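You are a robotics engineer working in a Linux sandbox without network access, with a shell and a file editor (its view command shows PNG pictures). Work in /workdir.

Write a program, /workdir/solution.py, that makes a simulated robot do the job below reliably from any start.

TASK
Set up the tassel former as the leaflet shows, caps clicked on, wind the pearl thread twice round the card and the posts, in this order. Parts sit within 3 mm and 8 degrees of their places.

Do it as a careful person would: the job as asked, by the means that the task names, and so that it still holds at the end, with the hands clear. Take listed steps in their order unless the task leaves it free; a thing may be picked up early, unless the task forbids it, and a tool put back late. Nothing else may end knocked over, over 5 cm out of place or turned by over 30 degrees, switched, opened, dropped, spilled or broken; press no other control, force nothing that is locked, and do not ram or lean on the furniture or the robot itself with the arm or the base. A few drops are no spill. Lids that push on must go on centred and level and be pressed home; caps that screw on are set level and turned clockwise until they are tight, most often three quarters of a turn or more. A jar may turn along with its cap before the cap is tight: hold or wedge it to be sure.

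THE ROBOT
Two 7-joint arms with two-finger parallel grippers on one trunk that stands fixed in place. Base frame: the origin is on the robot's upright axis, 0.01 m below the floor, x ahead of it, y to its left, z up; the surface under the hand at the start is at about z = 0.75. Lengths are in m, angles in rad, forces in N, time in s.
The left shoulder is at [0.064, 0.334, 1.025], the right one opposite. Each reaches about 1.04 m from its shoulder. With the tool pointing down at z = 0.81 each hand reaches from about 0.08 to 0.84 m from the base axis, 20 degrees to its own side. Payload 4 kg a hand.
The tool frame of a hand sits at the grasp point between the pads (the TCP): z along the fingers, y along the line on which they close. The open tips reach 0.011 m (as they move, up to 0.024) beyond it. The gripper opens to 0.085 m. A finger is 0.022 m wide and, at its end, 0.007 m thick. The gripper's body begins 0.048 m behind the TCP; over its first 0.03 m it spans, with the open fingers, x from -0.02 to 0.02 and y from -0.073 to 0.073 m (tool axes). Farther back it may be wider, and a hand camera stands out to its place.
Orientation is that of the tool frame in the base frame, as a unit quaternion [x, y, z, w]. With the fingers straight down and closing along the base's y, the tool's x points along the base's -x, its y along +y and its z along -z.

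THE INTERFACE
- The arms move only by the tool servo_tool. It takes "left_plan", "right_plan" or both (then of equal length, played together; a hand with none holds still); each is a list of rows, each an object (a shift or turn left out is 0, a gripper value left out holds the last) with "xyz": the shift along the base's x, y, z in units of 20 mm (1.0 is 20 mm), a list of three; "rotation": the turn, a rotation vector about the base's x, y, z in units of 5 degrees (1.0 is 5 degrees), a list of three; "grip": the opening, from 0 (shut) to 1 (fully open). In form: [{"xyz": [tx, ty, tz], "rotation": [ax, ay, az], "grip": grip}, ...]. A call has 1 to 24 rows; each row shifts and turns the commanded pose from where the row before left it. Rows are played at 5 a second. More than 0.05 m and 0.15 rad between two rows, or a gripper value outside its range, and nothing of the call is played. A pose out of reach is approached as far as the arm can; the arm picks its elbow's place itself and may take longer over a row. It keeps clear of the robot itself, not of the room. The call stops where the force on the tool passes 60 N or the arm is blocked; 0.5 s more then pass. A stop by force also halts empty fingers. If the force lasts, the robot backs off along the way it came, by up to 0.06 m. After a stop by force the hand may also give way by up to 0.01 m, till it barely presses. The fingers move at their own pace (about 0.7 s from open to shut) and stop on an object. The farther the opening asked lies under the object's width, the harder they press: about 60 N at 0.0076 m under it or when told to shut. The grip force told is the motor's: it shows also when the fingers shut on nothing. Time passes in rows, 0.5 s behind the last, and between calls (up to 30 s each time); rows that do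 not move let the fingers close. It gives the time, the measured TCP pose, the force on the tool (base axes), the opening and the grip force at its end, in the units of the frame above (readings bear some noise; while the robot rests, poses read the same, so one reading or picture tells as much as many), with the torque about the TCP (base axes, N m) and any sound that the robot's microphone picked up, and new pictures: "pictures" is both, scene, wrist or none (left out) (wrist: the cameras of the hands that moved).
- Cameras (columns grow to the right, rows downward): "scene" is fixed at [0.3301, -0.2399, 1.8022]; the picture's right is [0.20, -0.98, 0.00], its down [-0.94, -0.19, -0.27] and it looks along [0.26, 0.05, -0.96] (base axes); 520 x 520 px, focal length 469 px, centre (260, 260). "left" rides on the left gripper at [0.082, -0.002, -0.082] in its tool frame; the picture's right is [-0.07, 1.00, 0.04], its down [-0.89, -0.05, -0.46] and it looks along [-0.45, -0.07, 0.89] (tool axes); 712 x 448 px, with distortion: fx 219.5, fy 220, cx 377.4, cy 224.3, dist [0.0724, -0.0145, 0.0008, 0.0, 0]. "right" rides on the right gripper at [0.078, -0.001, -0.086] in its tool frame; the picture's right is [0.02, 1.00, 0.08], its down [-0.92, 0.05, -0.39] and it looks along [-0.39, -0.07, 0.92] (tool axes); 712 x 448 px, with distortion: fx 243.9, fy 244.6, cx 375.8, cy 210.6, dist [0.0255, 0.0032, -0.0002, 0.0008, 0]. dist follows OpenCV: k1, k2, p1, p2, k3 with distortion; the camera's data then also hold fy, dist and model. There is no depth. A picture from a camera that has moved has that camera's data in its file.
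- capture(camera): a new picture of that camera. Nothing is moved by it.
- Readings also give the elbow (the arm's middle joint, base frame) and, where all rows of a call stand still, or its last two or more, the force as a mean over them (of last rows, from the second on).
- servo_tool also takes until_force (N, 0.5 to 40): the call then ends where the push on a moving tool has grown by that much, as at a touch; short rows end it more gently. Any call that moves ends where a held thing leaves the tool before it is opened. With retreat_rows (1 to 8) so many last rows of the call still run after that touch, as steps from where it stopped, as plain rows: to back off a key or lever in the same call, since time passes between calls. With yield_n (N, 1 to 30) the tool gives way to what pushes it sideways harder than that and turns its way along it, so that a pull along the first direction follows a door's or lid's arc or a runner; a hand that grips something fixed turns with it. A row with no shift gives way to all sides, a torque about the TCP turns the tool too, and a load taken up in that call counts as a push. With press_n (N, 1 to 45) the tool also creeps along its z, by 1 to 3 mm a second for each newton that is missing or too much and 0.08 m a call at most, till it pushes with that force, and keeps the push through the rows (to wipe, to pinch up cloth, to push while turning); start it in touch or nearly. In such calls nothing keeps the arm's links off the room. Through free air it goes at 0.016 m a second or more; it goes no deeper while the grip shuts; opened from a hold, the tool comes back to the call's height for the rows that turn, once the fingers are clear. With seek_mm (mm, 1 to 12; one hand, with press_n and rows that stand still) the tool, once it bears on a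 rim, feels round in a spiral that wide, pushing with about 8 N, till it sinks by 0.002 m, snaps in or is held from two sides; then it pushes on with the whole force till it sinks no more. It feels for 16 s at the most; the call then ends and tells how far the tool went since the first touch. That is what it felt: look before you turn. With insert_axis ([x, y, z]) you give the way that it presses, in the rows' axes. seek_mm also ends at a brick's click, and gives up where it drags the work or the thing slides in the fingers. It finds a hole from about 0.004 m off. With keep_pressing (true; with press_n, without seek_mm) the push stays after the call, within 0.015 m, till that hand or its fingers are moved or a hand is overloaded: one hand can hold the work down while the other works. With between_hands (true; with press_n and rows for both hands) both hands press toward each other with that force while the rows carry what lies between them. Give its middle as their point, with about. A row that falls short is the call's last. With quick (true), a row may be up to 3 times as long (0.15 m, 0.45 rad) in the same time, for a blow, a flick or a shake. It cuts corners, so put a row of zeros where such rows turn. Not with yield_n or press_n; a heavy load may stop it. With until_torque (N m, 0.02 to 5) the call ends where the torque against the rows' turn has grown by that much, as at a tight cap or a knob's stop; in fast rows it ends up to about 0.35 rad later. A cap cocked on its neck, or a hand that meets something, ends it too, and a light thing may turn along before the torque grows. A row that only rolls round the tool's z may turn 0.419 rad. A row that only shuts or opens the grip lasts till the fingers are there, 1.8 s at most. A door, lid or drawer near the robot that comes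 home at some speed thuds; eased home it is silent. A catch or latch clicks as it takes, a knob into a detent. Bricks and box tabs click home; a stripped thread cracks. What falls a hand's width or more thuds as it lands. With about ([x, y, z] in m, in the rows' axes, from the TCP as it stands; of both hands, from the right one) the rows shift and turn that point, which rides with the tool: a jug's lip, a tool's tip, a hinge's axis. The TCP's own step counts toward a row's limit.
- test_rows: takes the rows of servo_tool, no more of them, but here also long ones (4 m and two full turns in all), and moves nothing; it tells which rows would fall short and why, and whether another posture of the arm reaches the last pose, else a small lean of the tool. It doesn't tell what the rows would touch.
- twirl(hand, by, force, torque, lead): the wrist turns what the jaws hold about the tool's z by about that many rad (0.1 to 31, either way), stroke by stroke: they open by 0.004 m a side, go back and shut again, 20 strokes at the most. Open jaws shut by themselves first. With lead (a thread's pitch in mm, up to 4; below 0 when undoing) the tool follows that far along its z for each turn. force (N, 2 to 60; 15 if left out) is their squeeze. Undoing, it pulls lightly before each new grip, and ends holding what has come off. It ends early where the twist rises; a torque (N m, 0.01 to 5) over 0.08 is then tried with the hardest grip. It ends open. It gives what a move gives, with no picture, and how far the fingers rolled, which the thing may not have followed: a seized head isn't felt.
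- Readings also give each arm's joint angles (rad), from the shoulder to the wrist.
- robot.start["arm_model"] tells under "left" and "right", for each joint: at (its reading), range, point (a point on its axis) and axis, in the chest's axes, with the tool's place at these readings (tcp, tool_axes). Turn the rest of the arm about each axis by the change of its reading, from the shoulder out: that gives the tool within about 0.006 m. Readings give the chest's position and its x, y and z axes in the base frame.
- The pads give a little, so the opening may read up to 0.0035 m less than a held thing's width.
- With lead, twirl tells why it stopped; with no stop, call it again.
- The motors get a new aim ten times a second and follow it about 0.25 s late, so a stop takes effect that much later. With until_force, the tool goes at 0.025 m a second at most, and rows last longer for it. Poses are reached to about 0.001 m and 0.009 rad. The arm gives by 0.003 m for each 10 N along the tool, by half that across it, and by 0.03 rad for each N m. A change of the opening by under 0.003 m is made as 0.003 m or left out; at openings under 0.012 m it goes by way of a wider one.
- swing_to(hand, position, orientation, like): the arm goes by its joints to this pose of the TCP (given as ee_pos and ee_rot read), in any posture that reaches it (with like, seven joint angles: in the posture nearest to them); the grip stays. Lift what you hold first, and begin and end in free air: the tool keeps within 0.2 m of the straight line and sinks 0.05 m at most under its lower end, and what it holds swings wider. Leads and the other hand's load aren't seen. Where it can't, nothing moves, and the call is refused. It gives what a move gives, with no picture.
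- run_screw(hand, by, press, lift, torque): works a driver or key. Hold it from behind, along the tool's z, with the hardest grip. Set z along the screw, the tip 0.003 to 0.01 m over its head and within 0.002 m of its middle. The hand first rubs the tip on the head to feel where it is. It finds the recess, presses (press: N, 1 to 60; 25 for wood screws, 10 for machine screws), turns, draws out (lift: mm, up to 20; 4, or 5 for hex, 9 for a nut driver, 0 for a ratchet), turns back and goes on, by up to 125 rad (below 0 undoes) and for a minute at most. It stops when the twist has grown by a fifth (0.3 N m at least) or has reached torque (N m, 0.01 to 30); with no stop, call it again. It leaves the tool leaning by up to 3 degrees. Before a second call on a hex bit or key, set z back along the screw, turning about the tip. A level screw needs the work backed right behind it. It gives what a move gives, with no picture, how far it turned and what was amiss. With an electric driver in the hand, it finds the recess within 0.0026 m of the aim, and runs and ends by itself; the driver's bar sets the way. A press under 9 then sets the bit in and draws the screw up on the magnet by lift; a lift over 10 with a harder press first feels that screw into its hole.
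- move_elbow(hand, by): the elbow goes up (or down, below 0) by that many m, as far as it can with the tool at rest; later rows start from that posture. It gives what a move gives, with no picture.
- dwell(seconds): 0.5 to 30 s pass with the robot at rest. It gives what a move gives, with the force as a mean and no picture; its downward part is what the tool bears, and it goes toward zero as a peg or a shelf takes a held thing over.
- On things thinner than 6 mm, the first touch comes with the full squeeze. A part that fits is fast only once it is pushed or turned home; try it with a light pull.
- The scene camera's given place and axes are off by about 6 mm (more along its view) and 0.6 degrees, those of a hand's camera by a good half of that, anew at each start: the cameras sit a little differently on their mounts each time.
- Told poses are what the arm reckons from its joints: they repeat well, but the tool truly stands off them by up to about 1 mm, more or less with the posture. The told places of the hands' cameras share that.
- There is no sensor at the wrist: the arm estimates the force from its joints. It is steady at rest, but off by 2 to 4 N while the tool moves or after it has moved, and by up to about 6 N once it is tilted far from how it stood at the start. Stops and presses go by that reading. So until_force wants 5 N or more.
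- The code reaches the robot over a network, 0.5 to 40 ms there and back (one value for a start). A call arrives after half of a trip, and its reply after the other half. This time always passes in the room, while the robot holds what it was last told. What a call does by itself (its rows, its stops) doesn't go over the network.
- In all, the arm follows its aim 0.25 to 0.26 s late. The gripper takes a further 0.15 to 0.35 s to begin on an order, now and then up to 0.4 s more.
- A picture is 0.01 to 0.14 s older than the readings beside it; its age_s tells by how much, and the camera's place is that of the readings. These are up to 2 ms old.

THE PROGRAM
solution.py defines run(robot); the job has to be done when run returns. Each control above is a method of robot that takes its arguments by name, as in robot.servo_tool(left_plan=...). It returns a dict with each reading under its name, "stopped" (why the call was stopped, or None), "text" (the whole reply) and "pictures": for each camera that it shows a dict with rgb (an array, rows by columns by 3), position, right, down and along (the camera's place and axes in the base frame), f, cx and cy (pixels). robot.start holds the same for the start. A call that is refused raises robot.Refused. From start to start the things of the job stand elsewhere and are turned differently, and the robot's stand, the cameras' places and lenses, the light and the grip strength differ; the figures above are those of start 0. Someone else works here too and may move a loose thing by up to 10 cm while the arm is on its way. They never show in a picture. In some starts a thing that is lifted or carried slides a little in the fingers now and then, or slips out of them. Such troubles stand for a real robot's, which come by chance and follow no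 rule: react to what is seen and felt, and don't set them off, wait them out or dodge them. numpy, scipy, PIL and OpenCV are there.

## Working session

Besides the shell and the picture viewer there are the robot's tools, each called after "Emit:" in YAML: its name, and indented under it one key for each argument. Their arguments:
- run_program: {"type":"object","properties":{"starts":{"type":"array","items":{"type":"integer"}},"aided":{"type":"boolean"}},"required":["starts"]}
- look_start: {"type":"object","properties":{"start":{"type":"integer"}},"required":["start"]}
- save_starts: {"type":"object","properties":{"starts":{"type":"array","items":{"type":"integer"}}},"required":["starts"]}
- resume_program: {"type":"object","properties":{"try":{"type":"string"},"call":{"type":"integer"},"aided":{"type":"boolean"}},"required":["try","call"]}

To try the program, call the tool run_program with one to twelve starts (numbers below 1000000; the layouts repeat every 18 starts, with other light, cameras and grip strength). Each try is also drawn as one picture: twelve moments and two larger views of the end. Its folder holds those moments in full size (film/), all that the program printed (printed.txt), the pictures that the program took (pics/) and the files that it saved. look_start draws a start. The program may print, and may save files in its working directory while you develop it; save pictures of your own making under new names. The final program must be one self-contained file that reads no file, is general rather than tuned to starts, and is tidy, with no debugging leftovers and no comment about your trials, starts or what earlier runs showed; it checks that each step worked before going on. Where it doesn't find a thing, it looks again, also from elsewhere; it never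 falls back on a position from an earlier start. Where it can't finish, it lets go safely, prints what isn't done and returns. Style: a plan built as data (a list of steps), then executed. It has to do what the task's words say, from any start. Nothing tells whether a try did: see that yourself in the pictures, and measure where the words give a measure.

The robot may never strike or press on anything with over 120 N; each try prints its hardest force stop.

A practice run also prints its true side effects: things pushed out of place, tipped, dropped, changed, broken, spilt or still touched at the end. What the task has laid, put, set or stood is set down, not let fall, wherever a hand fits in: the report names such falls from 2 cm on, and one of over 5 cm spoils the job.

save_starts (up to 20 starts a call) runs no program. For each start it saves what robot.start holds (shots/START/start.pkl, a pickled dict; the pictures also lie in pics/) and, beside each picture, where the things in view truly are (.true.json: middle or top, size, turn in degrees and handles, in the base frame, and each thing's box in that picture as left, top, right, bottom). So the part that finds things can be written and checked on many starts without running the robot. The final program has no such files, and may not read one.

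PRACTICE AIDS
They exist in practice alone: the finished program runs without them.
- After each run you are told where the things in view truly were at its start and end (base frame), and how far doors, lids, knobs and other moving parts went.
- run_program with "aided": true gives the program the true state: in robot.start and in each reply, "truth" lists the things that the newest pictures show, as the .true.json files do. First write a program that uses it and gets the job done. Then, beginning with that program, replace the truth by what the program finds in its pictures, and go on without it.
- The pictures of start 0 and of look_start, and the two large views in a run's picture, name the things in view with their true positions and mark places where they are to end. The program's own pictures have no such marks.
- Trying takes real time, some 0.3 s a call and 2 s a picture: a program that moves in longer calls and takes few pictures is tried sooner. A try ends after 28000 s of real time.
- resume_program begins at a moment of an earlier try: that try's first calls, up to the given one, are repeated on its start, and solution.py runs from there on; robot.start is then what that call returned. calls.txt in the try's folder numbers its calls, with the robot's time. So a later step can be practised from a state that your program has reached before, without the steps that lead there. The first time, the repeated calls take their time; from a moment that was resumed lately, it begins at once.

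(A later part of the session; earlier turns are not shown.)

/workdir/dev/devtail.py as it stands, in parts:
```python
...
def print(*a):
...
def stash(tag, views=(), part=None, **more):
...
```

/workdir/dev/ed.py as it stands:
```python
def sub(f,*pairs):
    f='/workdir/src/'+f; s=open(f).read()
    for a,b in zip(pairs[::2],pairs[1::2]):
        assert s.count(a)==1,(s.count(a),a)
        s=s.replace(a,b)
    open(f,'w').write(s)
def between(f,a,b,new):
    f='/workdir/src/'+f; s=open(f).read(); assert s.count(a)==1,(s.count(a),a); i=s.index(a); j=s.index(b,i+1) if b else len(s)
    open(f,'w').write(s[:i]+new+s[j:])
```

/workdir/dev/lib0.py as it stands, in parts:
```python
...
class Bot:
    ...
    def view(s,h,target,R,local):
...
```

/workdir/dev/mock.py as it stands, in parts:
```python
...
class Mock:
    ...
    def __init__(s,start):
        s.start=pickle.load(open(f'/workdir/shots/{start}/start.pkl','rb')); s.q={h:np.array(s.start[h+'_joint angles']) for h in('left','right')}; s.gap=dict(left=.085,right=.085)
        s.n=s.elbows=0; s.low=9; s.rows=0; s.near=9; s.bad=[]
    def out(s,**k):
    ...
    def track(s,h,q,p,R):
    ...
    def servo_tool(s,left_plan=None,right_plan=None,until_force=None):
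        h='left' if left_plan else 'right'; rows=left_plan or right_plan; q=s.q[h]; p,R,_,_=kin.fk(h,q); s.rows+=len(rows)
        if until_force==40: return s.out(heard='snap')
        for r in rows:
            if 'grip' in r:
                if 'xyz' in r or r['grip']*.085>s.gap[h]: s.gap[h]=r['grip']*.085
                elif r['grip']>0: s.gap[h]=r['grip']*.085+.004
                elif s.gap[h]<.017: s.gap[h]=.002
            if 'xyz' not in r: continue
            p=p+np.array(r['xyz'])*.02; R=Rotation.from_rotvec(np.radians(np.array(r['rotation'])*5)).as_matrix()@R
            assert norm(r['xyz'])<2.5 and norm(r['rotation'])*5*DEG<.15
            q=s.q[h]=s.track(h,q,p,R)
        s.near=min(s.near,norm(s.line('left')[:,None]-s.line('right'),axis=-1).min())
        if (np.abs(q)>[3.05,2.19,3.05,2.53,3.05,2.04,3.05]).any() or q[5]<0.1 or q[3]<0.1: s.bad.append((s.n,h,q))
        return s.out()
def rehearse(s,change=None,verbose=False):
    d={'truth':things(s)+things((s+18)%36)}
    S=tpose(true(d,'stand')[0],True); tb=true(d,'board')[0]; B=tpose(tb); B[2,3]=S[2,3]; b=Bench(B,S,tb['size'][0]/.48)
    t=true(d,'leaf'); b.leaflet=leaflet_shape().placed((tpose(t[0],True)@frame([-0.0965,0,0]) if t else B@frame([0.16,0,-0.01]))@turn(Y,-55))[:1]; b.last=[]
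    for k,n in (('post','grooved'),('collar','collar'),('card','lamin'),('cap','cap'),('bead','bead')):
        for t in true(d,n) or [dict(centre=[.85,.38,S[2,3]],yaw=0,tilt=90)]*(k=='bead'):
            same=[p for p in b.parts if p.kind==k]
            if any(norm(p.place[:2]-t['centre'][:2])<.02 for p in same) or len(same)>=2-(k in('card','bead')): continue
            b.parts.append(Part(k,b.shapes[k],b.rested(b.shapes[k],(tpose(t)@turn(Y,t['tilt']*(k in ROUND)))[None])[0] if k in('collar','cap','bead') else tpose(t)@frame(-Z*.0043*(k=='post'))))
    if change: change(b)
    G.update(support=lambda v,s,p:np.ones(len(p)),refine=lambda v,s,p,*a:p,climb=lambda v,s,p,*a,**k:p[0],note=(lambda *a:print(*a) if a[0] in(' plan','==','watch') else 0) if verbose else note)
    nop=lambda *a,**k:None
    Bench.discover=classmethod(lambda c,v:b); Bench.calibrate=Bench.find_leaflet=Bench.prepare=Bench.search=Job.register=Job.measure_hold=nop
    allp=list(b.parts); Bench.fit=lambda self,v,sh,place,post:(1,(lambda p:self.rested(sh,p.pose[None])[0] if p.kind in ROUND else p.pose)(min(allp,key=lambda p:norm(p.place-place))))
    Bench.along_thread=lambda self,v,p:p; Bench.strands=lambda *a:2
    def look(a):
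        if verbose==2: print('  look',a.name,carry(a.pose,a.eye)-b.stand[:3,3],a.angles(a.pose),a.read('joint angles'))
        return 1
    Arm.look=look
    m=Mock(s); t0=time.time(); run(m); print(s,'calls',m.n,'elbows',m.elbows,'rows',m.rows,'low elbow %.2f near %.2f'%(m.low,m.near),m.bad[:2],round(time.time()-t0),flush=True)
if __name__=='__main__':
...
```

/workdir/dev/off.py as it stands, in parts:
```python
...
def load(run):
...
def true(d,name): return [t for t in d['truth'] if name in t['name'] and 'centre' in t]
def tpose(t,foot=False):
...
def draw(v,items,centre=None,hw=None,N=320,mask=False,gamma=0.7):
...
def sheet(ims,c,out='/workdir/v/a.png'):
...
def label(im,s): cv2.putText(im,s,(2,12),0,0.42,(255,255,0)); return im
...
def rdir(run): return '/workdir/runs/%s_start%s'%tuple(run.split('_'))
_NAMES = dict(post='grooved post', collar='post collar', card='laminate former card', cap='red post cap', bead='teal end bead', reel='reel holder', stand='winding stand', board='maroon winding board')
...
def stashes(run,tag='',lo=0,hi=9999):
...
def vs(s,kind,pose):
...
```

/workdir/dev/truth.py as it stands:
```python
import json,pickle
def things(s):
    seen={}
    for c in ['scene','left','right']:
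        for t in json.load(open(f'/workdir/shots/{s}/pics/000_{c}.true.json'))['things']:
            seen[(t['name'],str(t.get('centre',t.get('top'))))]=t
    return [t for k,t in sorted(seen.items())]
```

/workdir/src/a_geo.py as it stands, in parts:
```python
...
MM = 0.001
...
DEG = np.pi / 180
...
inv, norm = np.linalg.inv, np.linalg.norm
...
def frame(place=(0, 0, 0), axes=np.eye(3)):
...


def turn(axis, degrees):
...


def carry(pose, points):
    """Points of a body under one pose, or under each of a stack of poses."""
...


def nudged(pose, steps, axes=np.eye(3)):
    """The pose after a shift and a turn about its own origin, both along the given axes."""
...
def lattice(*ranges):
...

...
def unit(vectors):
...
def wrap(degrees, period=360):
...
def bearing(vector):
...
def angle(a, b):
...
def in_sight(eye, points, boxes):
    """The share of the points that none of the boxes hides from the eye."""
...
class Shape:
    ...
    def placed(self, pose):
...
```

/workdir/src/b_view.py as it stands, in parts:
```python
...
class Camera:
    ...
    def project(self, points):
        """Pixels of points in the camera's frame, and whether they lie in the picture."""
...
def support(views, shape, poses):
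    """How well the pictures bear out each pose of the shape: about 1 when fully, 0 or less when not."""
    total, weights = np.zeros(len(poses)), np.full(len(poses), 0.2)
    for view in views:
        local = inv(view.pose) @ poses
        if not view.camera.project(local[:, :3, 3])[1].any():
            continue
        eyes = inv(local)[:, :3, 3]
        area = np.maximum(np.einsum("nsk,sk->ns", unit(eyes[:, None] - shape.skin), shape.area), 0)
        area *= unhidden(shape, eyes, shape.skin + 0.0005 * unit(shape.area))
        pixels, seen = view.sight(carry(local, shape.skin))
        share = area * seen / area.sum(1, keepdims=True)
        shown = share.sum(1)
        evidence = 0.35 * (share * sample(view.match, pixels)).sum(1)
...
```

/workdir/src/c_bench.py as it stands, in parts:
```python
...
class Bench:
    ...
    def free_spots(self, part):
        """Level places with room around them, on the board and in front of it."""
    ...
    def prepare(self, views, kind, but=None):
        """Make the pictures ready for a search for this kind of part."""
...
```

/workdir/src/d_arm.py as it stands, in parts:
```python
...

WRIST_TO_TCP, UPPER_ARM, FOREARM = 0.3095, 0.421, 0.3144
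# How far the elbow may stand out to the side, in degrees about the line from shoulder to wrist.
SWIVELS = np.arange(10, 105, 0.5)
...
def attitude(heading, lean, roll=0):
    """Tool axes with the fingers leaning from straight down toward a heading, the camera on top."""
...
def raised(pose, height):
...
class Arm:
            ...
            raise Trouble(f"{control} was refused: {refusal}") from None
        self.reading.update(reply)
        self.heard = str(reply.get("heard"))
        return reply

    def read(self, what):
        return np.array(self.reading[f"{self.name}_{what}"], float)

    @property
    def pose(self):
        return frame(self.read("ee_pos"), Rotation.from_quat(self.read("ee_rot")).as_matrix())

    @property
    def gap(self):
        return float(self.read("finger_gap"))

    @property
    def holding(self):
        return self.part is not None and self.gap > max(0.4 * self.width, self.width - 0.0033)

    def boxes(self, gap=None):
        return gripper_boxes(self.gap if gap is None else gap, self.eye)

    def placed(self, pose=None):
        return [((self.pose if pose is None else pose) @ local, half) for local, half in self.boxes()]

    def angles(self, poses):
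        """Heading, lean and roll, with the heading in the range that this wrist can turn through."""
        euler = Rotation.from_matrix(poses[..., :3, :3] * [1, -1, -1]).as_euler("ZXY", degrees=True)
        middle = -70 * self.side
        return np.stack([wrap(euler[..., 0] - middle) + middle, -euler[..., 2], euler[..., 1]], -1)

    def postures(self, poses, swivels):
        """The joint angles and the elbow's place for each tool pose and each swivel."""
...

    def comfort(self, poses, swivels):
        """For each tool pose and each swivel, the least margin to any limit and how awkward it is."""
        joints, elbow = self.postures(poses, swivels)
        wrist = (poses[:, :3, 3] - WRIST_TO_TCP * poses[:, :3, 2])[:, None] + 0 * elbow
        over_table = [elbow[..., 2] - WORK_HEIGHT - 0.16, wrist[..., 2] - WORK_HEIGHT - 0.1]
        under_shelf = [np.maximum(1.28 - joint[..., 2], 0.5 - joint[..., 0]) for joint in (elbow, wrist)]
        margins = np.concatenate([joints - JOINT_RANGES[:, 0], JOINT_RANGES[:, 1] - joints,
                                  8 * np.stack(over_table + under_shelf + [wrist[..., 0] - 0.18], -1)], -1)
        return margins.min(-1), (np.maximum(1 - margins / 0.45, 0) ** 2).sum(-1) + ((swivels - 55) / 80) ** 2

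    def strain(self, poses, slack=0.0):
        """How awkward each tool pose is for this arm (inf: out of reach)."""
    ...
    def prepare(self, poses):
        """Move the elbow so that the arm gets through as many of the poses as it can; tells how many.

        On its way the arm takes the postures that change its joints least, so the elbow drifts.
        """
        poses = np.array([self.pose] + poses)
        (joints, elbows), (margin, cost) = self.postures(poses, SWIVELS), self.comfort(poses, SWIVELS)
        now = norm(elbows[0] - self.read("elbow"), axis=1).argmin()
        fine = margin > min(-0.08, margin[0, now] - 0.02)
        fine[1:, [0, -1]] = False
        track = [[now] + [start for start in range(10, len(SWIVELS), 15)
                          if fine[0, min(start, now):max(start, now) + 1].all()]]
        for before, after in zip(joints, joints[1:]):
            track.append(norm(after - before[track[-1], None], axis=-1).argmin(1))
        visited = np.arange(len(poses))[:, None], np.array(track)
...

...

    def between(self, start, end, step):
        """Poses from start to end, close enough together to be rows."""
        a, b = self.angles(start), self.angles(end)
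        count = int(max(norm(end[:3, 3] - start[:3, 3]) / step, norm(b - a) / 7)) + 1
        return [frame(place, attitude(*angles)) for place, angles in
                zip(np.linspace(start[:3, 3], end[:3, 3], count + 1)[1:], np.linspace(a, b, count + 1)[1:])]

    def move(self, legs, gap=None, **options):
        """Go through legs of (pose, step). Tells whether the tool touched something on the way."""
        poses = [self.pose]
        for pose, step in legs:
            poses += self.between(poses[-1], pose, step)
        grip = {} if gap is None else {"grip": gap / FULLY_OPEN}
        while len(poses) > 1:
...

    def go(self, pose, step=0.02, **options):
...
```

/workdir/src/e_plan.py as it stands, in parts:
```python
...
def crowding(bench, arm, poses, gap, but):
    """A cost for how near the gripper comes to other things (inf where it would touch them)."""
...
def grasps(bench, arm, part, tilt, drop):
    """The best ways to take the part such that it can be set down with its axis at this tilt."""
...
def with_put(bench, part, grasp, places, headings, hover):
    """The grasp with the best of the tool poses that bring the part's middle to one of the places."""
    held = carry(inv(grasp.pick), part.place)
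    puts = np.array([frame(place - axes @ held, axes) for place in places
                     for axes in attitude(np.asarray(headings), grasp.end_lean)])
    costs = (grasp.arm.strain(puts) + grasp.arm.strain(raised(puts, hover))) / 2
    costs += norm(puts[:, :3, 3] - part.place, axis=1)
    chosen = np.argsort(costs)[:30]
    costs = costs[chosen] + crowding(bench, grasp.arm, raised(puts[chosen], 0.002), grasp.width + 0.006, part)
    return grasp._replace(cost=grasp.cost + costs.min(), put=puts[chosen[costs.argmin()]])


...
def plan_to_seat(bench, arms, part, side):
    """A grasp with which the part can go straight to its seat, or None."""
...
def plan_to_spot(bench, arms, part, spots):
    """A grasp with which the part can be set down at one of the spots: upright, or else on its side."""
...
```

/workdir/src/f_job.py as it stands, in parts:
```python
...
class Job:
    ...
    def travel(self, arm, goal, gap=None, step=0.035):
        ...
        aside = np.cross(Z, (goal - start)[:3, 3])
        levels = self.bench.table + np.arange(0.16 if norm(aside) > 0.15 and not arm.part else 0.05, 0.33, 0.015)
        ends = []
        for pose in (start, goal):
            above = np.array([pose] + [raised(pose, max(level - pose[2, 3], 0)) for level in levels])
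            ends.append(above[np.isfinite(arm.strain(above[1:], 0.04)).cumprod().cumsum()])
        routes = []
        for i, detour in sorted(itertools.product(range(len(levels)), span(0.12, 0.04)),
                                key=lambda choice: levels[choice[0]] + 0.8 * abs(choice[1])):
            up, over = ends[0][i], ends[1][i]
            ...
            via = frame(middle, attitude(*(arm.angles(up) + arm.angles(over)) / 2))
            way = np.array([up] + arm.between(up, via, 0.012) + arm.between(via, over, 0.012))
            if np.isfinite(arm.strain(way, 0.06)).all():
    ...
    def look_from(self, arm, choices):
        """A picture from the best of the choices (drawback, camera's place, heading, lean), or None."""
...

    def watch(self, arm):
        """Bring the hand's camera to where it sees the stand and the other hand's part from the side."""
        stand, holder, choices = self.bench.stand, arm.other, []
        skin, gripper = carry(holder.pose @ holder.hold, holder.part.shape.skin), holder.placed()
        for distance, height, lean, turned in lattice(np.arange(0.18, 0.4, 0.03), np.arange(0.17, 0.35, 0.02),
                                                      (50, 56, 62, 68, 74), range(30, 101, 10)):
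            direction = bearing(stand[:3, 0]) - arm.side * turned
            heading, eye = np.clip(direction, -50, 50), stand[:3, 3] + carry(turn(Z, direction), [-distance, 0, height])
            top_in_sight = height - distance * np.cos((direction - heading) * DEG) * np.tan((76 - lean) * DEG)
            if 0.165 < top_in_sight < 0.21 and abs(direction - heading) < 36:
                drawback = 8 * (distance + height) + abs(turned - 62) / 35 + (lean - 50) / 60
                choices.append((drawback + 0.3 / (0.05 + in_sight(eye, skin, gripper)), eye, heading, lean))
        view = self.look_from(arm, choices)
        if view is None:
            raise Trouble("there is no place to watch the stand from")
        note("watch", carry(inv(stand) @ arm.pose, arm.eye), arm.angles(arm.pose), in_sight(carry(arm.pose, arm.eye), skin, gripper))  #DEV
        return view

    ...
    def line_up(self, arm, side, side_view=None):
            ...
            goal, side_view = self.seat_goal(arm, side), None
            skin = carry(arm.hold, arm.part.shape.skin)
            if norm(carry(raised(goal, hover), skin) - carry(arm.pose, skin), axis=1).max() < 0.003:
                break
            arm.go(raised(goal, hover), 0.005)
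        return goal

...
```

```bash
cd /workdir/dev && ls ../shots | sort -n | tr '\n' ' '; cat > t23.py <<'EOF'
from off import *
from truth import things
import os
R={}
for s in sorted(map(int,os.listdir('/workdir/shots'))):
    d={'truth':things(s)}
    st=pickle.load(open(f'/workdir/shots/{s}/start.pkl','rb'))
    if not true(d,'stand'): continue
    S=tpose(true(d,'stand')[0],True); k=true(d,'board')[0]['size'][0]/.48
    sh=np.array([0.064,-0.334,1.025]); tcp=S[:3,3]+Z*((88+36+92)*k*MM-0.011+0.024)
    r=[norm(tcp-0.3095*attitude(bearing(S[:3,0])+90,l)[:,2]-sh) for l in (10,20,30,40)]
    R.setdefault(s%18,[]).append('%d: %.3f %.3f %.3f y%.0f k%.2f r%s'%(s,*S[:3,3],bearing(S[:3,0]),k,(np.array(r)*1000).round().astype(int)))
for l in R: print(' | '.join(R[l] if l in (4,11) else R[l][:2]))
EOF
python3 t23.py
```

```text
0 1 2 3 4 5 6 7 8 9 10 11 12 13 14 15 16 17 18 19 20 21 22 23 24 25 26 27 28 29 30 31 32 33 34 35 50 68 0: 0.620 -0.249 0.759 y2 k0.93 r[613 609 605 603] | 18: 0.620 -0.249 0.759 y2 k0.93 r[613 609 605 603]
1: 0.613 -0.177 0.759 y-15 k0.95 r[603 578 555 534] | 19: 0.613 -0.177 0.759 y-15 k0.95 r[603 578 555 534]
2: 0.625 -0.110 0.743 y-11 k0.94 r[624 598 573 551] | 20: 0.625 -0.110 0.743 y-11 k0.94 r[624 598 573 551]
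3: 0.615 -0.119 0.743 y4 k0.96 r[627 613 601 591]
4: 0.716 -0.079 0.750 y18 k0.98 r[744 742 741 741] | 22: 0.716 -0.079 0.750 y18 k0.98 r[744 742 741 741]
5: 0.679 -0.200 0.755 y-17 k0.98 r[659 635 612 592] | 23: 0.679 -0.200 0.755 y-17 k0.98 r[659 635 612 592]
6: 0.687 -0.152 0.749 y-2 k0.96 r[681 667 653 642] | 24: 0.687 -0.152 0.749 y-2 k0.96 r[681 667 653 642]
7: 0.669 -0.092 0.755 y5 k0.94 r[685 672 660 650] | 25: 0.669 -0.092 0.755 y5 k0.94 r[685 672 660 650]
8: 0.626 -0.159 0.756 y4 k0.99 r[635 625 616 608] | 26: 0.626 -0.159 0.756 y4 k0.99 r[635 625 616 608]
9: 0.620 -0.245 0.744 y12 k0.98 r[620 624 628 633]
10: 0.615 -0.127 0.759 y-17 k0.98 r[616 586 557 530] | 28: 0.615 -0.127 0.759 y-17 k0.98 r[616 586 557 530]
12: 0.716 -0.187 0.747 y-4 k0.98 r[702 688 676 666] | 30: 0.716 -0.187 0.747 y-4 k0.98 r[702 688 676 666]
13: 0.677 -0.146 0.757 y9 k0.98 r[687 681 676 673] | 31: 0.677 -0.146 0.757 y9 k0.98 r[687 681 676 673]
14: 0.668 -0.204 0.752 y0 k0.95 r[658 649 641 634] | 32: 0.668 -0.204 0.752 y0 k0.95 r[658 649 641 634]
15: 0.691 -0.185 0.741 y-21 k0.94 r[660 632 605 582] | 33: 0.691 -0.185 0.741 y-21 k0.94 r[660 632 605 582]
16: 0.631 -0.136 0.749 y-4 k0.93 r[630 612 595 580] | 34: 0.631 -0.136 0.749 y-4 k0.93 r[630 612 595 580]
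17: 0.670 -0.148 0.745 y20 k0.93 r[682 686 690 695] | 35: 0.670 -0.148 0.745 y20 k0.93 r[682 686 690 695]
29: 0.708 -0.105 0.742 y13 k0.95 r[720 716 713 711]
```

```bash
cd /workdir/dev && cp -r ../src /tmp/src012 && cat > /tmp/e.py <<'EOF'
from ed import *
sub('d_arm.py',
'''WRIST_TO_TCP, UPPER_ARM, FOREARM = 0.3095, 0.421, 0.3144
''','''WRIST_TO_TCP, UPPER_ARM, FOREARM, STRETCH = 0.3095, 0.421, 0.3144, 0.7275
''',
'''    def comfort(self, poses, swivels):''','''    @property
    def swivel(self):
        return SWIVELS[norm(self.postures(self.pose[None], SWIVELS)[1][0] - self.read("elbow"), axis=1).argmin()]

    def eased(self, poses, hold=None, part=None):
        """The poses, leaned by a few degrees about the held part's foot where the arm is too short for them."""
        hold, part = (hold, part) if part else (self.hold, self.part)
        pivots = (poses @ hold)[:, :3, 3] + part.shape.skin[:, 2].min() * Z if part else poses[:, :3, 3]
        home, back = self.shoulder - pivots, poses[:, :3, 3] - WRIST_TO_TCP * poses[:, :3, 2] - pivots
        a, b = norm(home, axis=1), norm(back, axis=1)
        now, widest = np.arccos(np.clip([(home * back).sum(1), (a * a + b * b - STRETCH ** 2) / 2] / a / b, -1, 1))
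        turns = unit(np.cross(back, home)) * np.clip(now - widest, 0, 4.5 * DEG)[:, None]
        levers = poses[:, :3, 3] - pivots
        return nudged(poses, np.c_[Rotation.from_rotvec(turns).apply(levers) - levers, turns])

    def comfort(self, poses, swivels):''',
'''        now = norm(elbows[0] - self.read("elbow"), axis=1).argmin()
''','''        now = SWIVELS.searchsorted(self.swivel)
''',
'''    def between(self, start, end, step):
        """Poses from start to end, close enough together to be rows."""
        a, b = self.angles(start), self.angles(end)
        count = int(max(norm(end[:3, 3] - start[:3, 3]) / step, norm(b - a) / 7)) + 1
''','''    def between(self, start, end, step, at_least=0):
        """Poses from start to end, close enough together to be rows."""
        a, b = self.angles(start), self.angles(end)
        count = int(max(norm(end[:3, 3] - start[:3, 3]) / step, norm(b - a) / 7, at_least)) + 1
''',
'''        poses = [self.pose]
        for pose, step in legs:
            poses += self.between(poses[-1], pose, step)
''','''        way, poses = [self.pose], [self.pose]
        for pose, step in legs:
            way += list(self.eased(np.array(self.between(way[-1], pose, step))))
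        # A joint that is hurried lags, and the others make up for it, which throws the elbow off.
        haste = np.abs(wrap(np.diff(self.postures(np.array(way), [55, self.swivel])[0], axis=0) / DEG)).max((1, 2)) / 9
        for pose, count in zip(way[1:], haste):
            poses += self.between(poses[-1], pose, 0.045, min(count, 3))
''')
sub('e_plan.py',
'''    costs = (grasp.arm.strain(puts) + grasp.arm.strain(raised(puts, hover))) / 2
    costs += norm(puts[:, :3, 3] - part.place, axis=1)
    chosen = np.argsort(costs)[:30]
    costs = costs[chosen] + crowding(bench, grasp.arm, raised''','''    over = arm.eased(raised(puts, hover), hold, part)
    costs = (arm.strain(puts) + arm.strain(over)) / 2 + 30 * norm((over - puts)[:, :3, 2], axis=1)
    costs += norm(puts[:, :3, 3] - part.place, axis=1)
    chosen = np.argsort(costs)[:30]
    costs = costs[chosen] + crowding(bench, arm, raised''',
'''    held = carry(inv(grasp.pick), part.place)
    puts = np.array([frame(place - axes @ held, axes)''','''    arm, hold = grasp.arm, inv(grasp.pick) @ part.pose
    puts = np.array([frame(place - axes @ hold[:3, 3], axes)''')
sub('f_job.py',
'arm.strain(above[1:], 0.04)','arm.strain(arm.eased(above[1:]), 0.04)',
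'''way = np.array([up] + arm.between(up, via, 0.012) + arm.between(via, over, 0.012))''','''way = arm.eased(np.array([up] + arm.between(up, via, 0.012) + arm.between(via, over, 0.012)))''',
'''            skin = carry(arm.hold, arm.part.shape.skin)
            if norm(carry(raised(goal, hover), skin) - carry(arm.pose, skin), axis=1).max() < 0.003:
                break
            arm.go(raised(goal, hover), 0.005)''','''            over, skin = arm.eased(raised(goal, hover)[None])[0], carry(arm.hold, arm.part.shape.skin)
            if norm(carry(over, skin) - carry(arm.pose, skin), axis=1).max() < 0.003:
                break
            arm.go(over, 0.005)''')
EOF
python3 /tmp/e.py 2>&1 | tail -3; PYTHONPATH=. python3 /tmp/e.py
python3 - <<'EOF'
s=open('/workdir/dev/mock.py').read()
s=s.replace("q=s.q[h]=s.track(h,q,p,R)\n        s.near","q0=q; q=s.q[h]=s.track(h,q,p,R); s.dq.append(np.abs(q-q0).max())\n        s.near").replace("s.bad=[]","s.bad=[]; s.dq=[]").replace("m.bad[:2],","m.bad[:2],'dq',np.sort(m.dq)[-3:],")
open('/workdir/dev/mock.py','w').write(s)
EOF
(V=1 python3 mock.py 4 | cut -c1-150 | grep -A3 -E "card|calls") & python3 mock.py 3; wait
```

```text
  File "/tmp/e.py", line 1, in <module>
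    from ed import *
ModuleNotFoundError: No module named 'ed'
== card in the grooves
 plan True right 3.752937063133561 [94. 25.  0.] 25.0 15.966666666666667 0
watch [-0.09  0.16  0.27] [-42.  50.  -0.] 0.8076923076923077
== cap clicked on the right post
--
4 calls 203 elbows 14 rows 2043 low elbow 1.00 near 0.14 [] dq [0.18 0.19 0.19] 21
The former is set up and the thread is wound twice round it.
3 calls 218 elbows 21 rows 2241 low elbow 1.00 near 0.16 [] dq [0.17 0.18 0.18] 22
```

```bash
cd /workdir/dev && cat t15.py t18.py; grep -n -A14 "== card" ../runs/012_start3/log.txt | cut -c1-170; grep -h -A9 "== card" ../runs/01[12]_start*/log.txt | grep -E "watch| held| plan" | cut -c1-150
```

```text
from off import *
# t15.py run tag lo hi : draw true pose over stashed views
def truepose(s,part):
    n,ts=s['truth'][_NAMES[part.kind]]; t=min(ts,key=lambda t:norm(part.place-t['centre'])); return tpose(t)@frame(-Z*.0043*(part.kind=='post')),t
from off import _NAMES
if __name__=='__main__':
  ims=[]
  for a in sys.argv[1:]:
    run,tag,lo,hi=a.split(':')
    for s,job,V,part in stashes(run,tag,int(lo),int(hi)):
        T,t=truepose(s,part); print(s['n'],job.bench.scale,t['size'],t['tilt'])
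        job.bench.prepare(V,part.kind,part)
        for v in V: ims.append(label(draw(v,[(part.shape,T)],T[:3,3],max(.03,1.25*np.abs(part.shape.skin).max()),400),f'{run} {v.n}'))
  sheet(ims,4)
from off import *
for s,job,V,part in stashes('010_0','plan post'):
    b=job.bench
    print(s['n'],part.place,angle(part.pose[:3,2],Z),bearing(part.pose[:3,2]),carry(inv(b.stand),part.place)*1000,part.pose[2,:3],vs(s,'post',part.pose))
    g=plan_to_seat(b,job.arms,part,1); print(' seat',g and (g.cost,g.arm.name,g.arm.angles(g.pick),g.end_lean))
    if not g:
        g=plan_to_spot(b,job.arms,part,b.free_spots(part)); print(' spot',g and (g.cost,g.arm.name,g.arm.angles(g.pick),g.end_lean), [len(grasps(b,a,part,0,.002)) for a in job.arms])
54:#135 == card in the grooves
55-#141 inspect card [0.71] <-0.3 -0.1 -0.5 y0 t2/3>
56-#141  plan True right 0.90 [92.0 25.0 2.4] 25.0 15.9 0
57-#143  over <-0.4 0.1 -0.5 y1 t2/3> [0.20]
58-#145  gap 2.0 1.91 [0.10 0.37 0.38]
59-#149 watch [-0.06 0.17 0.25] [-49.9 50.1 -0.03] 0.81
60-#150  register <0.2 0.4 -0.7 y0 t0/0> [0.63 0.65]
61-#150  held [-1.05 0.28 -0.14] [-0.14 -0.83 0.09] <0.1 -0.7 -1.2 y-0 t1/0> [0.23 0.00]
62-#153  register <-0.1 0.5 -0.7 y0 t0/0> [0.63 0.63]
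63-#153  held [-0.95 -0.02 0.06] [0.00 -0.05 -0.21] <0.1 -1.3 -1.4 y-0 t0/1> [0.13 0.00]
64-#155  lower [0 0] 6 left 75.6 entry 76.4 [0.14 0.50] [-0.30 1.00 2.0]
65-#159  register <-0.0 0.5 -0.6 y0 t0/0> [0.63 0.63]
66-#159  held [-1.26 0.08 -0.74] [0.19 -2.0 0.02] <-0.0 -2.9 -1.6 y0 t2/1> [0.18 0.00]
67-#161  lower [0 0] 6 left 82.3 entry 76.4 [0.60 -0.32] [1.50 2.0 0.60]
68-#164  lower [0 1.10] 6 left 82.4 entry 76.4 [0.19 -0.01] [-0.10 1.60 1.00]
#145  plan True right 0.82 [85.7 25.0 0.37] 24.4 15.9 0
#156  held [-2.6 0.13 -0.17] [0.26 -0.22 -0.42] <-0.6 -2.7 -1.5 y-0 t0/0> [0.09 0.67]
#159  held [0.25 0.01 -0.46] [-0.22 -0.52 -0.05] <0.2 -2.0 -0.6 y0 t0/1> [0.05 0.68]
#153  plan True right 1.05 [91.9 25.0 2.6] 25.0 16.0 0
#163  held [-1.67 0.46 0.44] [0.11 0.28 -0.07] <0.8 -1.1 -0.3 y0 t0/1> [0.05 0.71]
#169  held [-0.69 -0.05 0.98] [0.41 0.86 0.11] <0.3 -1.6 -2.1 y0 t1/1> [0.06 0.69]
#165  plan True right 1.06 [94.7 25.0 2.7] 24.7 15.9 0
#174 watch [-0.09 0.16 0.23] [-49.7 55.8 -0.08] 0.81
#175  held [-0.04 0.09 -0.27] [0.01 -0.01 0.08] <0.2 -0.8 -1.9 y-0 t1/0> [0.09 0.00]
#138  plan True right 0.95 [89.1 25.0 0.32] 25.4 15.9 0
#147 watch [-0.09 0.16 0.25] [-49.8 49.9 -0.48] 0.81
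#148  held [-0.81 0.07 0.56] [0.21 -0.37 -0.23] <-0.3 -1.0 -1.6 y0 t1/0> [-0.01 0.30]
#143  plan True right 0.93 [83.5 25.0 1.68] 25.1 15.9 0
#152 watch [-0.09 0.16 0.23] [-49.9 56.0 -0.29] 0.81
#153  held [-0.16 -0.26 -0.25] [0.29 0.23 -0.07] <-0.1 -0.3 -0.7 y-0 t1/1> [0.10 0.69]
#141  plan True right 0.90 [92.0 25.0 2.4] 25.0 15.9 0
#149 watch [-0.06 0.17 0.25] [-49.9 50.1 -0.03] 0.81
#150  held [-1.05 0.28 -0.14] [-0.14 -0.83 0.09] <0.1 -0.7 -1.2 y-0 t1/0> [0.23 0.00]
#153  held [-0.95 -0.02 0.06] [0.00 -0.05 -0.21] <0.1 -1.3 -1.4 y-0 t0/1> [0.13 0.00]
#155  plan False right 0.50 [94.3 20.0 2.3] 19.8 16.0 0
#163  plan True right 0.89 [88.5 25.0 -0.83] 24.9 15.9 0
#174 watch [-0.09 0.16 0.23] [-50.0 56.0 -0.24] 0.81
#175  held [0.18 0.59 -0.14] [0.44 0.26 0.15] <0.7 0.7 -0.1 y-1 t1/0> [0.16 0.66]
#178  plan True right 1.00 [88.6 25.0 -1.29] 25.3 15.9 0
#187 watch [-0.06 0.17 0.25] [-49.9 50.1 -0.19] 0.81
#188  held [-2.0 0.64 0.18] [-0.25 0.23 -0.01] <1.1 -1.8 -2.1 y0 t0/0> [0.08 0.56]
```

```bash
cd /workdir/dev && cat > t24.py <<'EOF'
from off import *
ims=[]
for run in sys.argv[2:]:
    for s,job,V,part in stashes(run,sys.argv[1]):
        job.bench.prepare(V,part.kind,part)
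        for v in V: ims.append(label(draw(v,[(part.shape,part.pose)]),f'{run} {v.n}'))
        break
sheet(ims,2)
EOF
python3 t24.py "held card" 012_3 012_7 012_6
```

```text
(no output)
```

View /workdir/v/a.png

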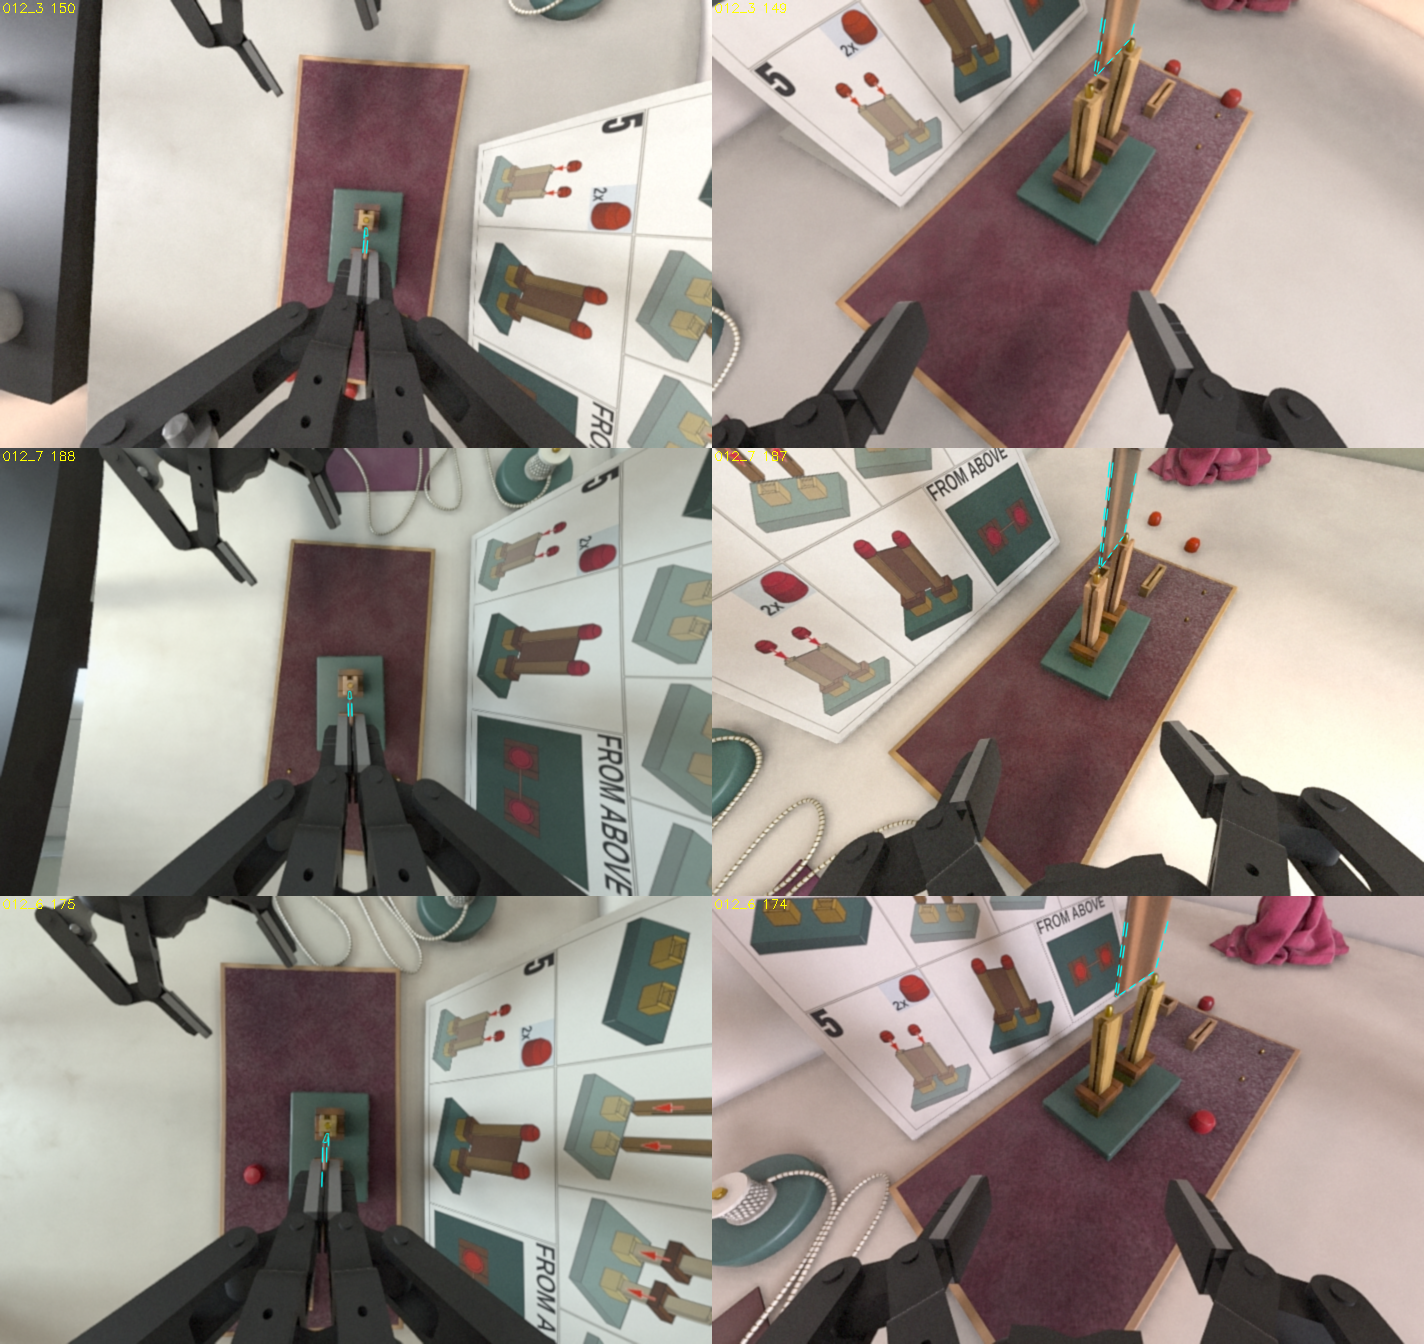

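```bash
cd /workdir/dev && cat > /tmp/t.py <<'EOF'
from off import *
from off import _NAMES
for run in '011_2 011_8 012_0 012_1 012_3 012_6 012_7 012_14'.split():
    for s in pickle.load(open(rdir(run)+'/stash.pkl','rb')):
        if s['tag']=='held card':
            S=tpose(s['truth'][_NAMES['stand']][1][0],True); k=s['bench']['scale']
            print(run,'%.3f'%k,[(str((carry(inv(S),t['centre'])*1000/k).round(1)),t['tilt'],round(wrap(t['yaw']-90-bearing(S[:3,0]),180))) for t in s['truth'][_NAMES['post']][1]], s['truth'][_NAMES['card']][1][0]['size']); break
EOF
PYTHONPATH=. python3 /tmp/t.py; sed -n 69,100p ../runs/012_start3/log.txt | cut -c1-120
```

```text
#167  lower [0 -1.10] 6 left 82.5 entry 76.4 [0.32 0.48] [-0.20 1.20 0.40]
#170  lower [1.30 0] 6 left 81.8 entry 76.4 [0.11 0.28] [0.00 0.80 -1.10]
#173  lower [-1.30 0] 6 left 82.5 entry 76.4 [0.50 0.18] [1.10 1.40 2.4]
#177  register <0.2 0.6 -0.6 y0 t0/0> [0.56 0.63]
#177  held [0.15 -0.20 -0.98] [-0.15 -0.50 -0.07] <0.1 -3.0 -0.5 y0 t1/3> [0.25 0.00]
#179  lower [0 0] 6 left 83.3 entry 76.4 [-0.38 0.76] [1.00 1.30 1.80]
#182  lower [0 1.10] 6 left 83.2 entry 76.4 [0.40 0.26] [0.20 0.00 0.40]
#185  lower [0 -1.10] 6 left 82.4 entry 76.4 [0.54 0.05] [0.40 0.90 0.20]
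#188  lower [1.30 0] 6 left 76.0 entry 76.4 [0.62 0.96] [-1.30 2.5 -0.10]
#191  lower [-1.30 0] 6 left 76.2 entry 76.4 [0.12 0.55] [1.20 1.50 0.70]
#194  lower [1.10 1.30] 6 left 76.5 entry 76.4 [0.32 -0.52] [2.0 2.5 0.90]
#197  lower [-1.10 -1.30] 6 left 76.0 entry 76.4 [0.02 0.34] [0.50 1.00 0.50]
#200  lower [1.10 -1.30] 6 left 75.8 entry 76.4 [0.32 0.27] [-0.20 1.00 0.80]
#203  lower [-1.10 1.30] 6 left 76.2 entry 76.4 [1.11 -0.26] [0.80 -0.30 -0.50]
#205 !! card in the grooves: the card does not go into its place
#208  lower [0 0] 6 left 15.9 entry 18.0 [-0.15 -0.61] [1.20 0.50 1.00]
#211  lower [0 1.10] 6 left 15.9 entry 18.0 [-0.17 -0.21] [-1.00 1.60 -0.90]
#214  lower [0 -1.10] 6 left 15.7 entry 18.0 [0.57 -0.51] [-0.10 0.60 0.70]
#217  lower [1.30 0] 6 left 17.7 entry 18.0 [0.05 -0.21] [-0.40 0.50 1.20]
#220  lower [-1.30 0] 6 left 18.5 entry 18.0 [-0.35 -0.81] [-0.80 2.6 0.30]
#223  lower [1.10 1.30] 6 left 15.9 entry 18.0 [-0.75 -0.69] [-1.70 0.90 1.00]
#226  lower [-1.10 -1.30] 6 left 16.0 entry 18.0 [0.95 -0.83] [-1.60 1.30 1.00]
#229  lower [1.10 -1.30] 6 left 17.6 entry 18.0 [0.25 0.10] [-0.80 0.40 -0.20]
#232  lower [-1.10 1.30] 6 left 16.1 entry 18.0 [0.55 0.28] [-1.40 0.20 1.50]
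#243  register <0.5 -0.2 -0.6 y1 t0/0> [0.72 0.70]
#243  SEATED card <3.6 158.5 61.1 y2 t2/68> [0.16 -0.25 12.7] [-0.05]
#243 !! card in the grooves: the right arm has no posture for its way
#251  register <0.5 -0.1 -0.7 y0 t0/0> [0.72 0.68]
#251  SEATED card <3.6 158.3 61.5 y2 t1/68> [0.14 -0.59 13.1] [-0.05]
#259 inspect card [0.18] <-4.1 1.9 1.8 y5 t2/68>
#259  search [0.17 0.17 0.08 0.09 -0.00] None
#259 !! card in the grooves: the card is not where it wasTraceback (most recent call last):
  File "/tmp/t.py", line 1, in <module>
    from off import *
  File "/workdir/dev/off.py", line 4, in <module>
    exec(compile(''.join(open(f).read() for f in SRC),'all','exec'))
    ~~~~^^^^^^^^^^^^^^^^^^^^^^^^^^^^^^^^^^^^^^^^^^^^^^^^^^^^^^^^^^^^
  File "all", line 12, in <module>
    T=frame(d['p'],d['R']); v=View(c,d,[(T@p,h) for p,h in gripper_boxes(d['gap'],carry(inv(T),d['position']))],T,d['gap'])
    ^^
ModuleNotFoundError: No module named 'cv2'
```

```bash
cd /workdir/dev && python3 - < /tmp/t.py
```

```text
011_2 0.944 [('[  0.5 -30.1  76.3]', 0, 0), ('[ 0.8 29.3 76.3]', 0, -1)] [0.045, 0.002, 0.075]
011_8 0.991 [('[ -0.  -29.3  76.7]', 0, -1), ('[ 1.1 30.3 76.7]', 0, -1)] [0.048, 0.002, 0.079]
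012_0 0.926 [('[  0.1 -29.2  76.6]', 0, 0), ('[-0.  30.2 76.6]', 0, -1)] [0.044, 0.002, 0.074]
012_1 0.953 [('[ -0.5 -30.6  76.6]', 0, 0), ('[-0.2 29.3 76.6]', 0, 0)] [0.046, 0.002, 0.076]
012_3 0.955 [('[  0.  -29.4  76.4]', 0, 0), ('[-0.  29.4 76.4]', 0, 0)] [0.046, 0.002, 0.076]
012_6 0.957 [('[ -1.1 -29.3  76.3]', 0, -1), ('[ 0.  29.3 76.3]', 0, 0)] [0.046, 0.002, 0.076]
012_7 0.935 [('[ 0.5 30.  75.9]', 0, -1), ('[ -0.4 -28.9  75.9]', 0, -1)] [0.045, 0.002, 0.075]
012_14 0.946 [('[  0.  -29.6  76.1]', 0, -1), ('[ 0.  29.6 76.1]', 0, 0)] [0.045, 0.002, 0.076]
```

```bash
cd /workdir/dev && python3 - <<'EOF'
from ed import *
sub('b_view.py','if not view.camera.project(local[:, :3, 3])[1].any():','if not view.camera.project(carry(local, shape.skin[::9]))[1].any():')
between('f_job.py','    def watch(self, arm):','        view = self.look_from(arm, choices)\n        if view is None','''    def watch(self, arm):
        """Bring the hand's camera to where it sees the stand and the other hand's part from the side."""
        stand, holder, choices = self.bench.stand, arm.other, []
        skin, gripper = carry(holder.pose @ holder.hold, holder.part.shape.skin), holder.placed()
        top = max(skin[:, 2].mean() - stand[2, 3] + 0.025, 0.165)
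        for distance, height, lean, turned in lattice(np.arange(0.18, 0.4, 0.03), np.arange(0.17, 0.35, 0.02),
                                                      (50, 56, 62, 68, 74), range(10, 101, 10)):
            direction = bearing(stand[:3, 0]) - arm.side * turned
            heading, eye = np.clip(direction, -50, 50), stand[:3, 3] + carry(turn(Z, direction), [-distance, 0, height])
            top_in_sight = height - distance * np.cos((direction - heading) * DEG) * np.tan((76 - lean) * DEG)
            if top < top_in_sight < top + 0.045 and abs(direction - heading) < 36:
                aslant = abs(wrap(direction - bearing(holder.pose[:3, 1]), 180))
                drawback = aslant / 15 if holder.part.kind == "card" else abs(aslant - 28) / 35
                drawback += 8 * (distance + height) + (lean - 50) / 60 + 0.3 / (0.05 + in_sight(eye, skin, gripper))
                choices.append((drawback, eye, heading, lean))
''')
sub('f_job.py','''        levels = self.bench.table + np.arange(0.16 if norm(aside) > 0.15 and not arm.part else 0.05, 0.33, 0.015)
''','''        levels = self.bench.table + np.arange(0.05, 0.33, 0.015)
        drawbacks = levels + (norm(aside) > 0.15 and not arm.part) * (levels < self.bench.table + 0.15)
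''','key=lambda choice: levels[choice[0]] + 0.8','key=lambda choice: drawbacks[choice[0]] + 0.8')
EOF
cat > t18.py <<'EOF'
from off import *
ims=[]
for run in sys.argv[2:]:
  for s,job,V,part in stashes(run,'plan '+sys.argv[1]):
    b=job.bench
    if part.pose[2,2]>.95: continue
    print(run,s['n'],part.place,'tilt %.0f to %.0f'%(angle(part.pose[:3,2],Z),bearing(part.pose[:3,2])),carry(inv(b.stand),part.place)*1000,part.pose[2,:3],vs(s,part.kind,part.pose))
    g=plan_to_seat(b,job.arms,part,1); print(' seat',g and (g.cost,g.arm.name,g.arm.angles(g.pick),g.end_lean))
    if not g:
        g=plan_to_spot(b,job.arms,part,b.free_spots(part)); print(' spot',g and (g.cost,g.arm.name,g.arm.angles(g.pick),g.end_lean,g.arm.angles(g.put)), [len(grasps(b,a,part,0,.002)) for a in job.arms])
    ims.append(label(draw(V[0],[(part.shape,part.pose)],part.place,.13,330),f'{run} {s["n"]}'))
sheet(ims[:12],4)
EOF
python3 t18.py post 010_0 012_5 012_0; (V=1 python3 mock.py 3 | cut -c1-150 | grep -E "watch|calls") & (V=1 python3 mock.py 0 | cut -c1-150 | grep -E "watch|calls"); wait
```

```text
010_0 87 [ 0.59 -0.35  0.77] tilt 90 to 145 [-33.54 -98.83   7.71] [-1.   -0.01  0.  ] [ 0.68  0.66  0.3   0.06 89.94 90.  ]
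 seat None
 spot None [0, 0]
010_0 95 [ 0.59 -0.35  0.76] tilt 90 to -35 [-33.79 -98.72   7.  ] [-1.   -0.01 -0.  ] [ 7.47 -4.16 -0.44  0.07 90.27 90.  ]
 seat None
 spot None [0, 0]
010_0 103 [ 0.59 -0.35  0.76] tilt 90 to 145 [-33.56 -98.97   7.32] [-1. -0.  0.] [ 0.66  0.53 -0.07  0.09 89.77 90.  ]
 seat (np.float64(7.424458792554978), 'left', array([-34.91,  55.  ,   0.26]), np.float64(-34.76794042261366))
012_5 82 [ 0.76 -0.33  0.76] tilt 90 to 65 [117.53 -99.39   7.24] [-1.   -0.01  0.  ] [ 1.23  1.42 -0.48  0.11 89.99 90.  ]
 seat None
 spot None [0, 0]
012_5 92 [ 0.76 -0.33  0.76] tilt 90 to 65 [117.27 -99.73   6.81] [-1.   -0.01  0.  ] [ 1.03  1.28 -0.91  0.1  89.88 90.  ]
 seat None
 spot None [0, 0]
012_5 101 [ 0.76 -0.33  0.76] tilt 90 to 65 [117.64 -99.02   6.59] [-1.   -0.02  0.  ] [ 1.32  1.77 -1.13  0.11 90.   90.  ]
 seat None
 spot None [0, 0]
watch [-0.09  0.16  0.23] [-50.  56.  -0.] 0.5573770491803278
watch [-0.09  0.16  0.23] [-50.  56.  -0.] 0.5573770491803278
watch [-0.09  0.16  0.23] [-50.  56.  -0.] 0.25
watch [-0.09  0.16  0.21] [-50.  62.  -0.] 0.32142857142857145
watch [-0.18  0.03  0.29] [-8. 50.  0.] 0.8589743589743589
watch [-0.09  0.16  0.27] [-50.  50.  -0.] 0.4375
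watch [-0.06  0.17  0.23] [-50.  56.  -0.] 0.475
watch [-0.16  0.09  0.21] [-28.  62.  -0.] 1.0
0 calls 217 elbows 19 rows 2349 low elbow 0.99 near 0.15 [] dq [0.17 0.17 0.17] 21
watch [-0.06  0.17  0.25] [-50.  50.  -0.] 0.5573770491803278
watch [-0.06  0.17  0.25] [-50.  50.  -0.] 0.5327868852459017
watch [-0.06  0.17  0.23] [-50.  56.  -0.] 0.25
watch [-0.03  0.18  0.25] [-50.  50.   0.] 0.25
watch [-0.18  0.03  0.29] [-6. 50.  0.] 0.8589743589743589
watch [-0.09  0.16  0.27] [-50.  50.  -0.] 0.475
watch [-0.09  0.16  0.27] [-50.  50.  -0.] 0.4
watch [-0.17  0.06  0.25] [-16.  56.  -0.] 0.9666666666666667
3 calls 213 elbows 18 rows 2238 low elbow 1.00 near 0.14 [] dq [0.17 0.18 0.18] 23
```

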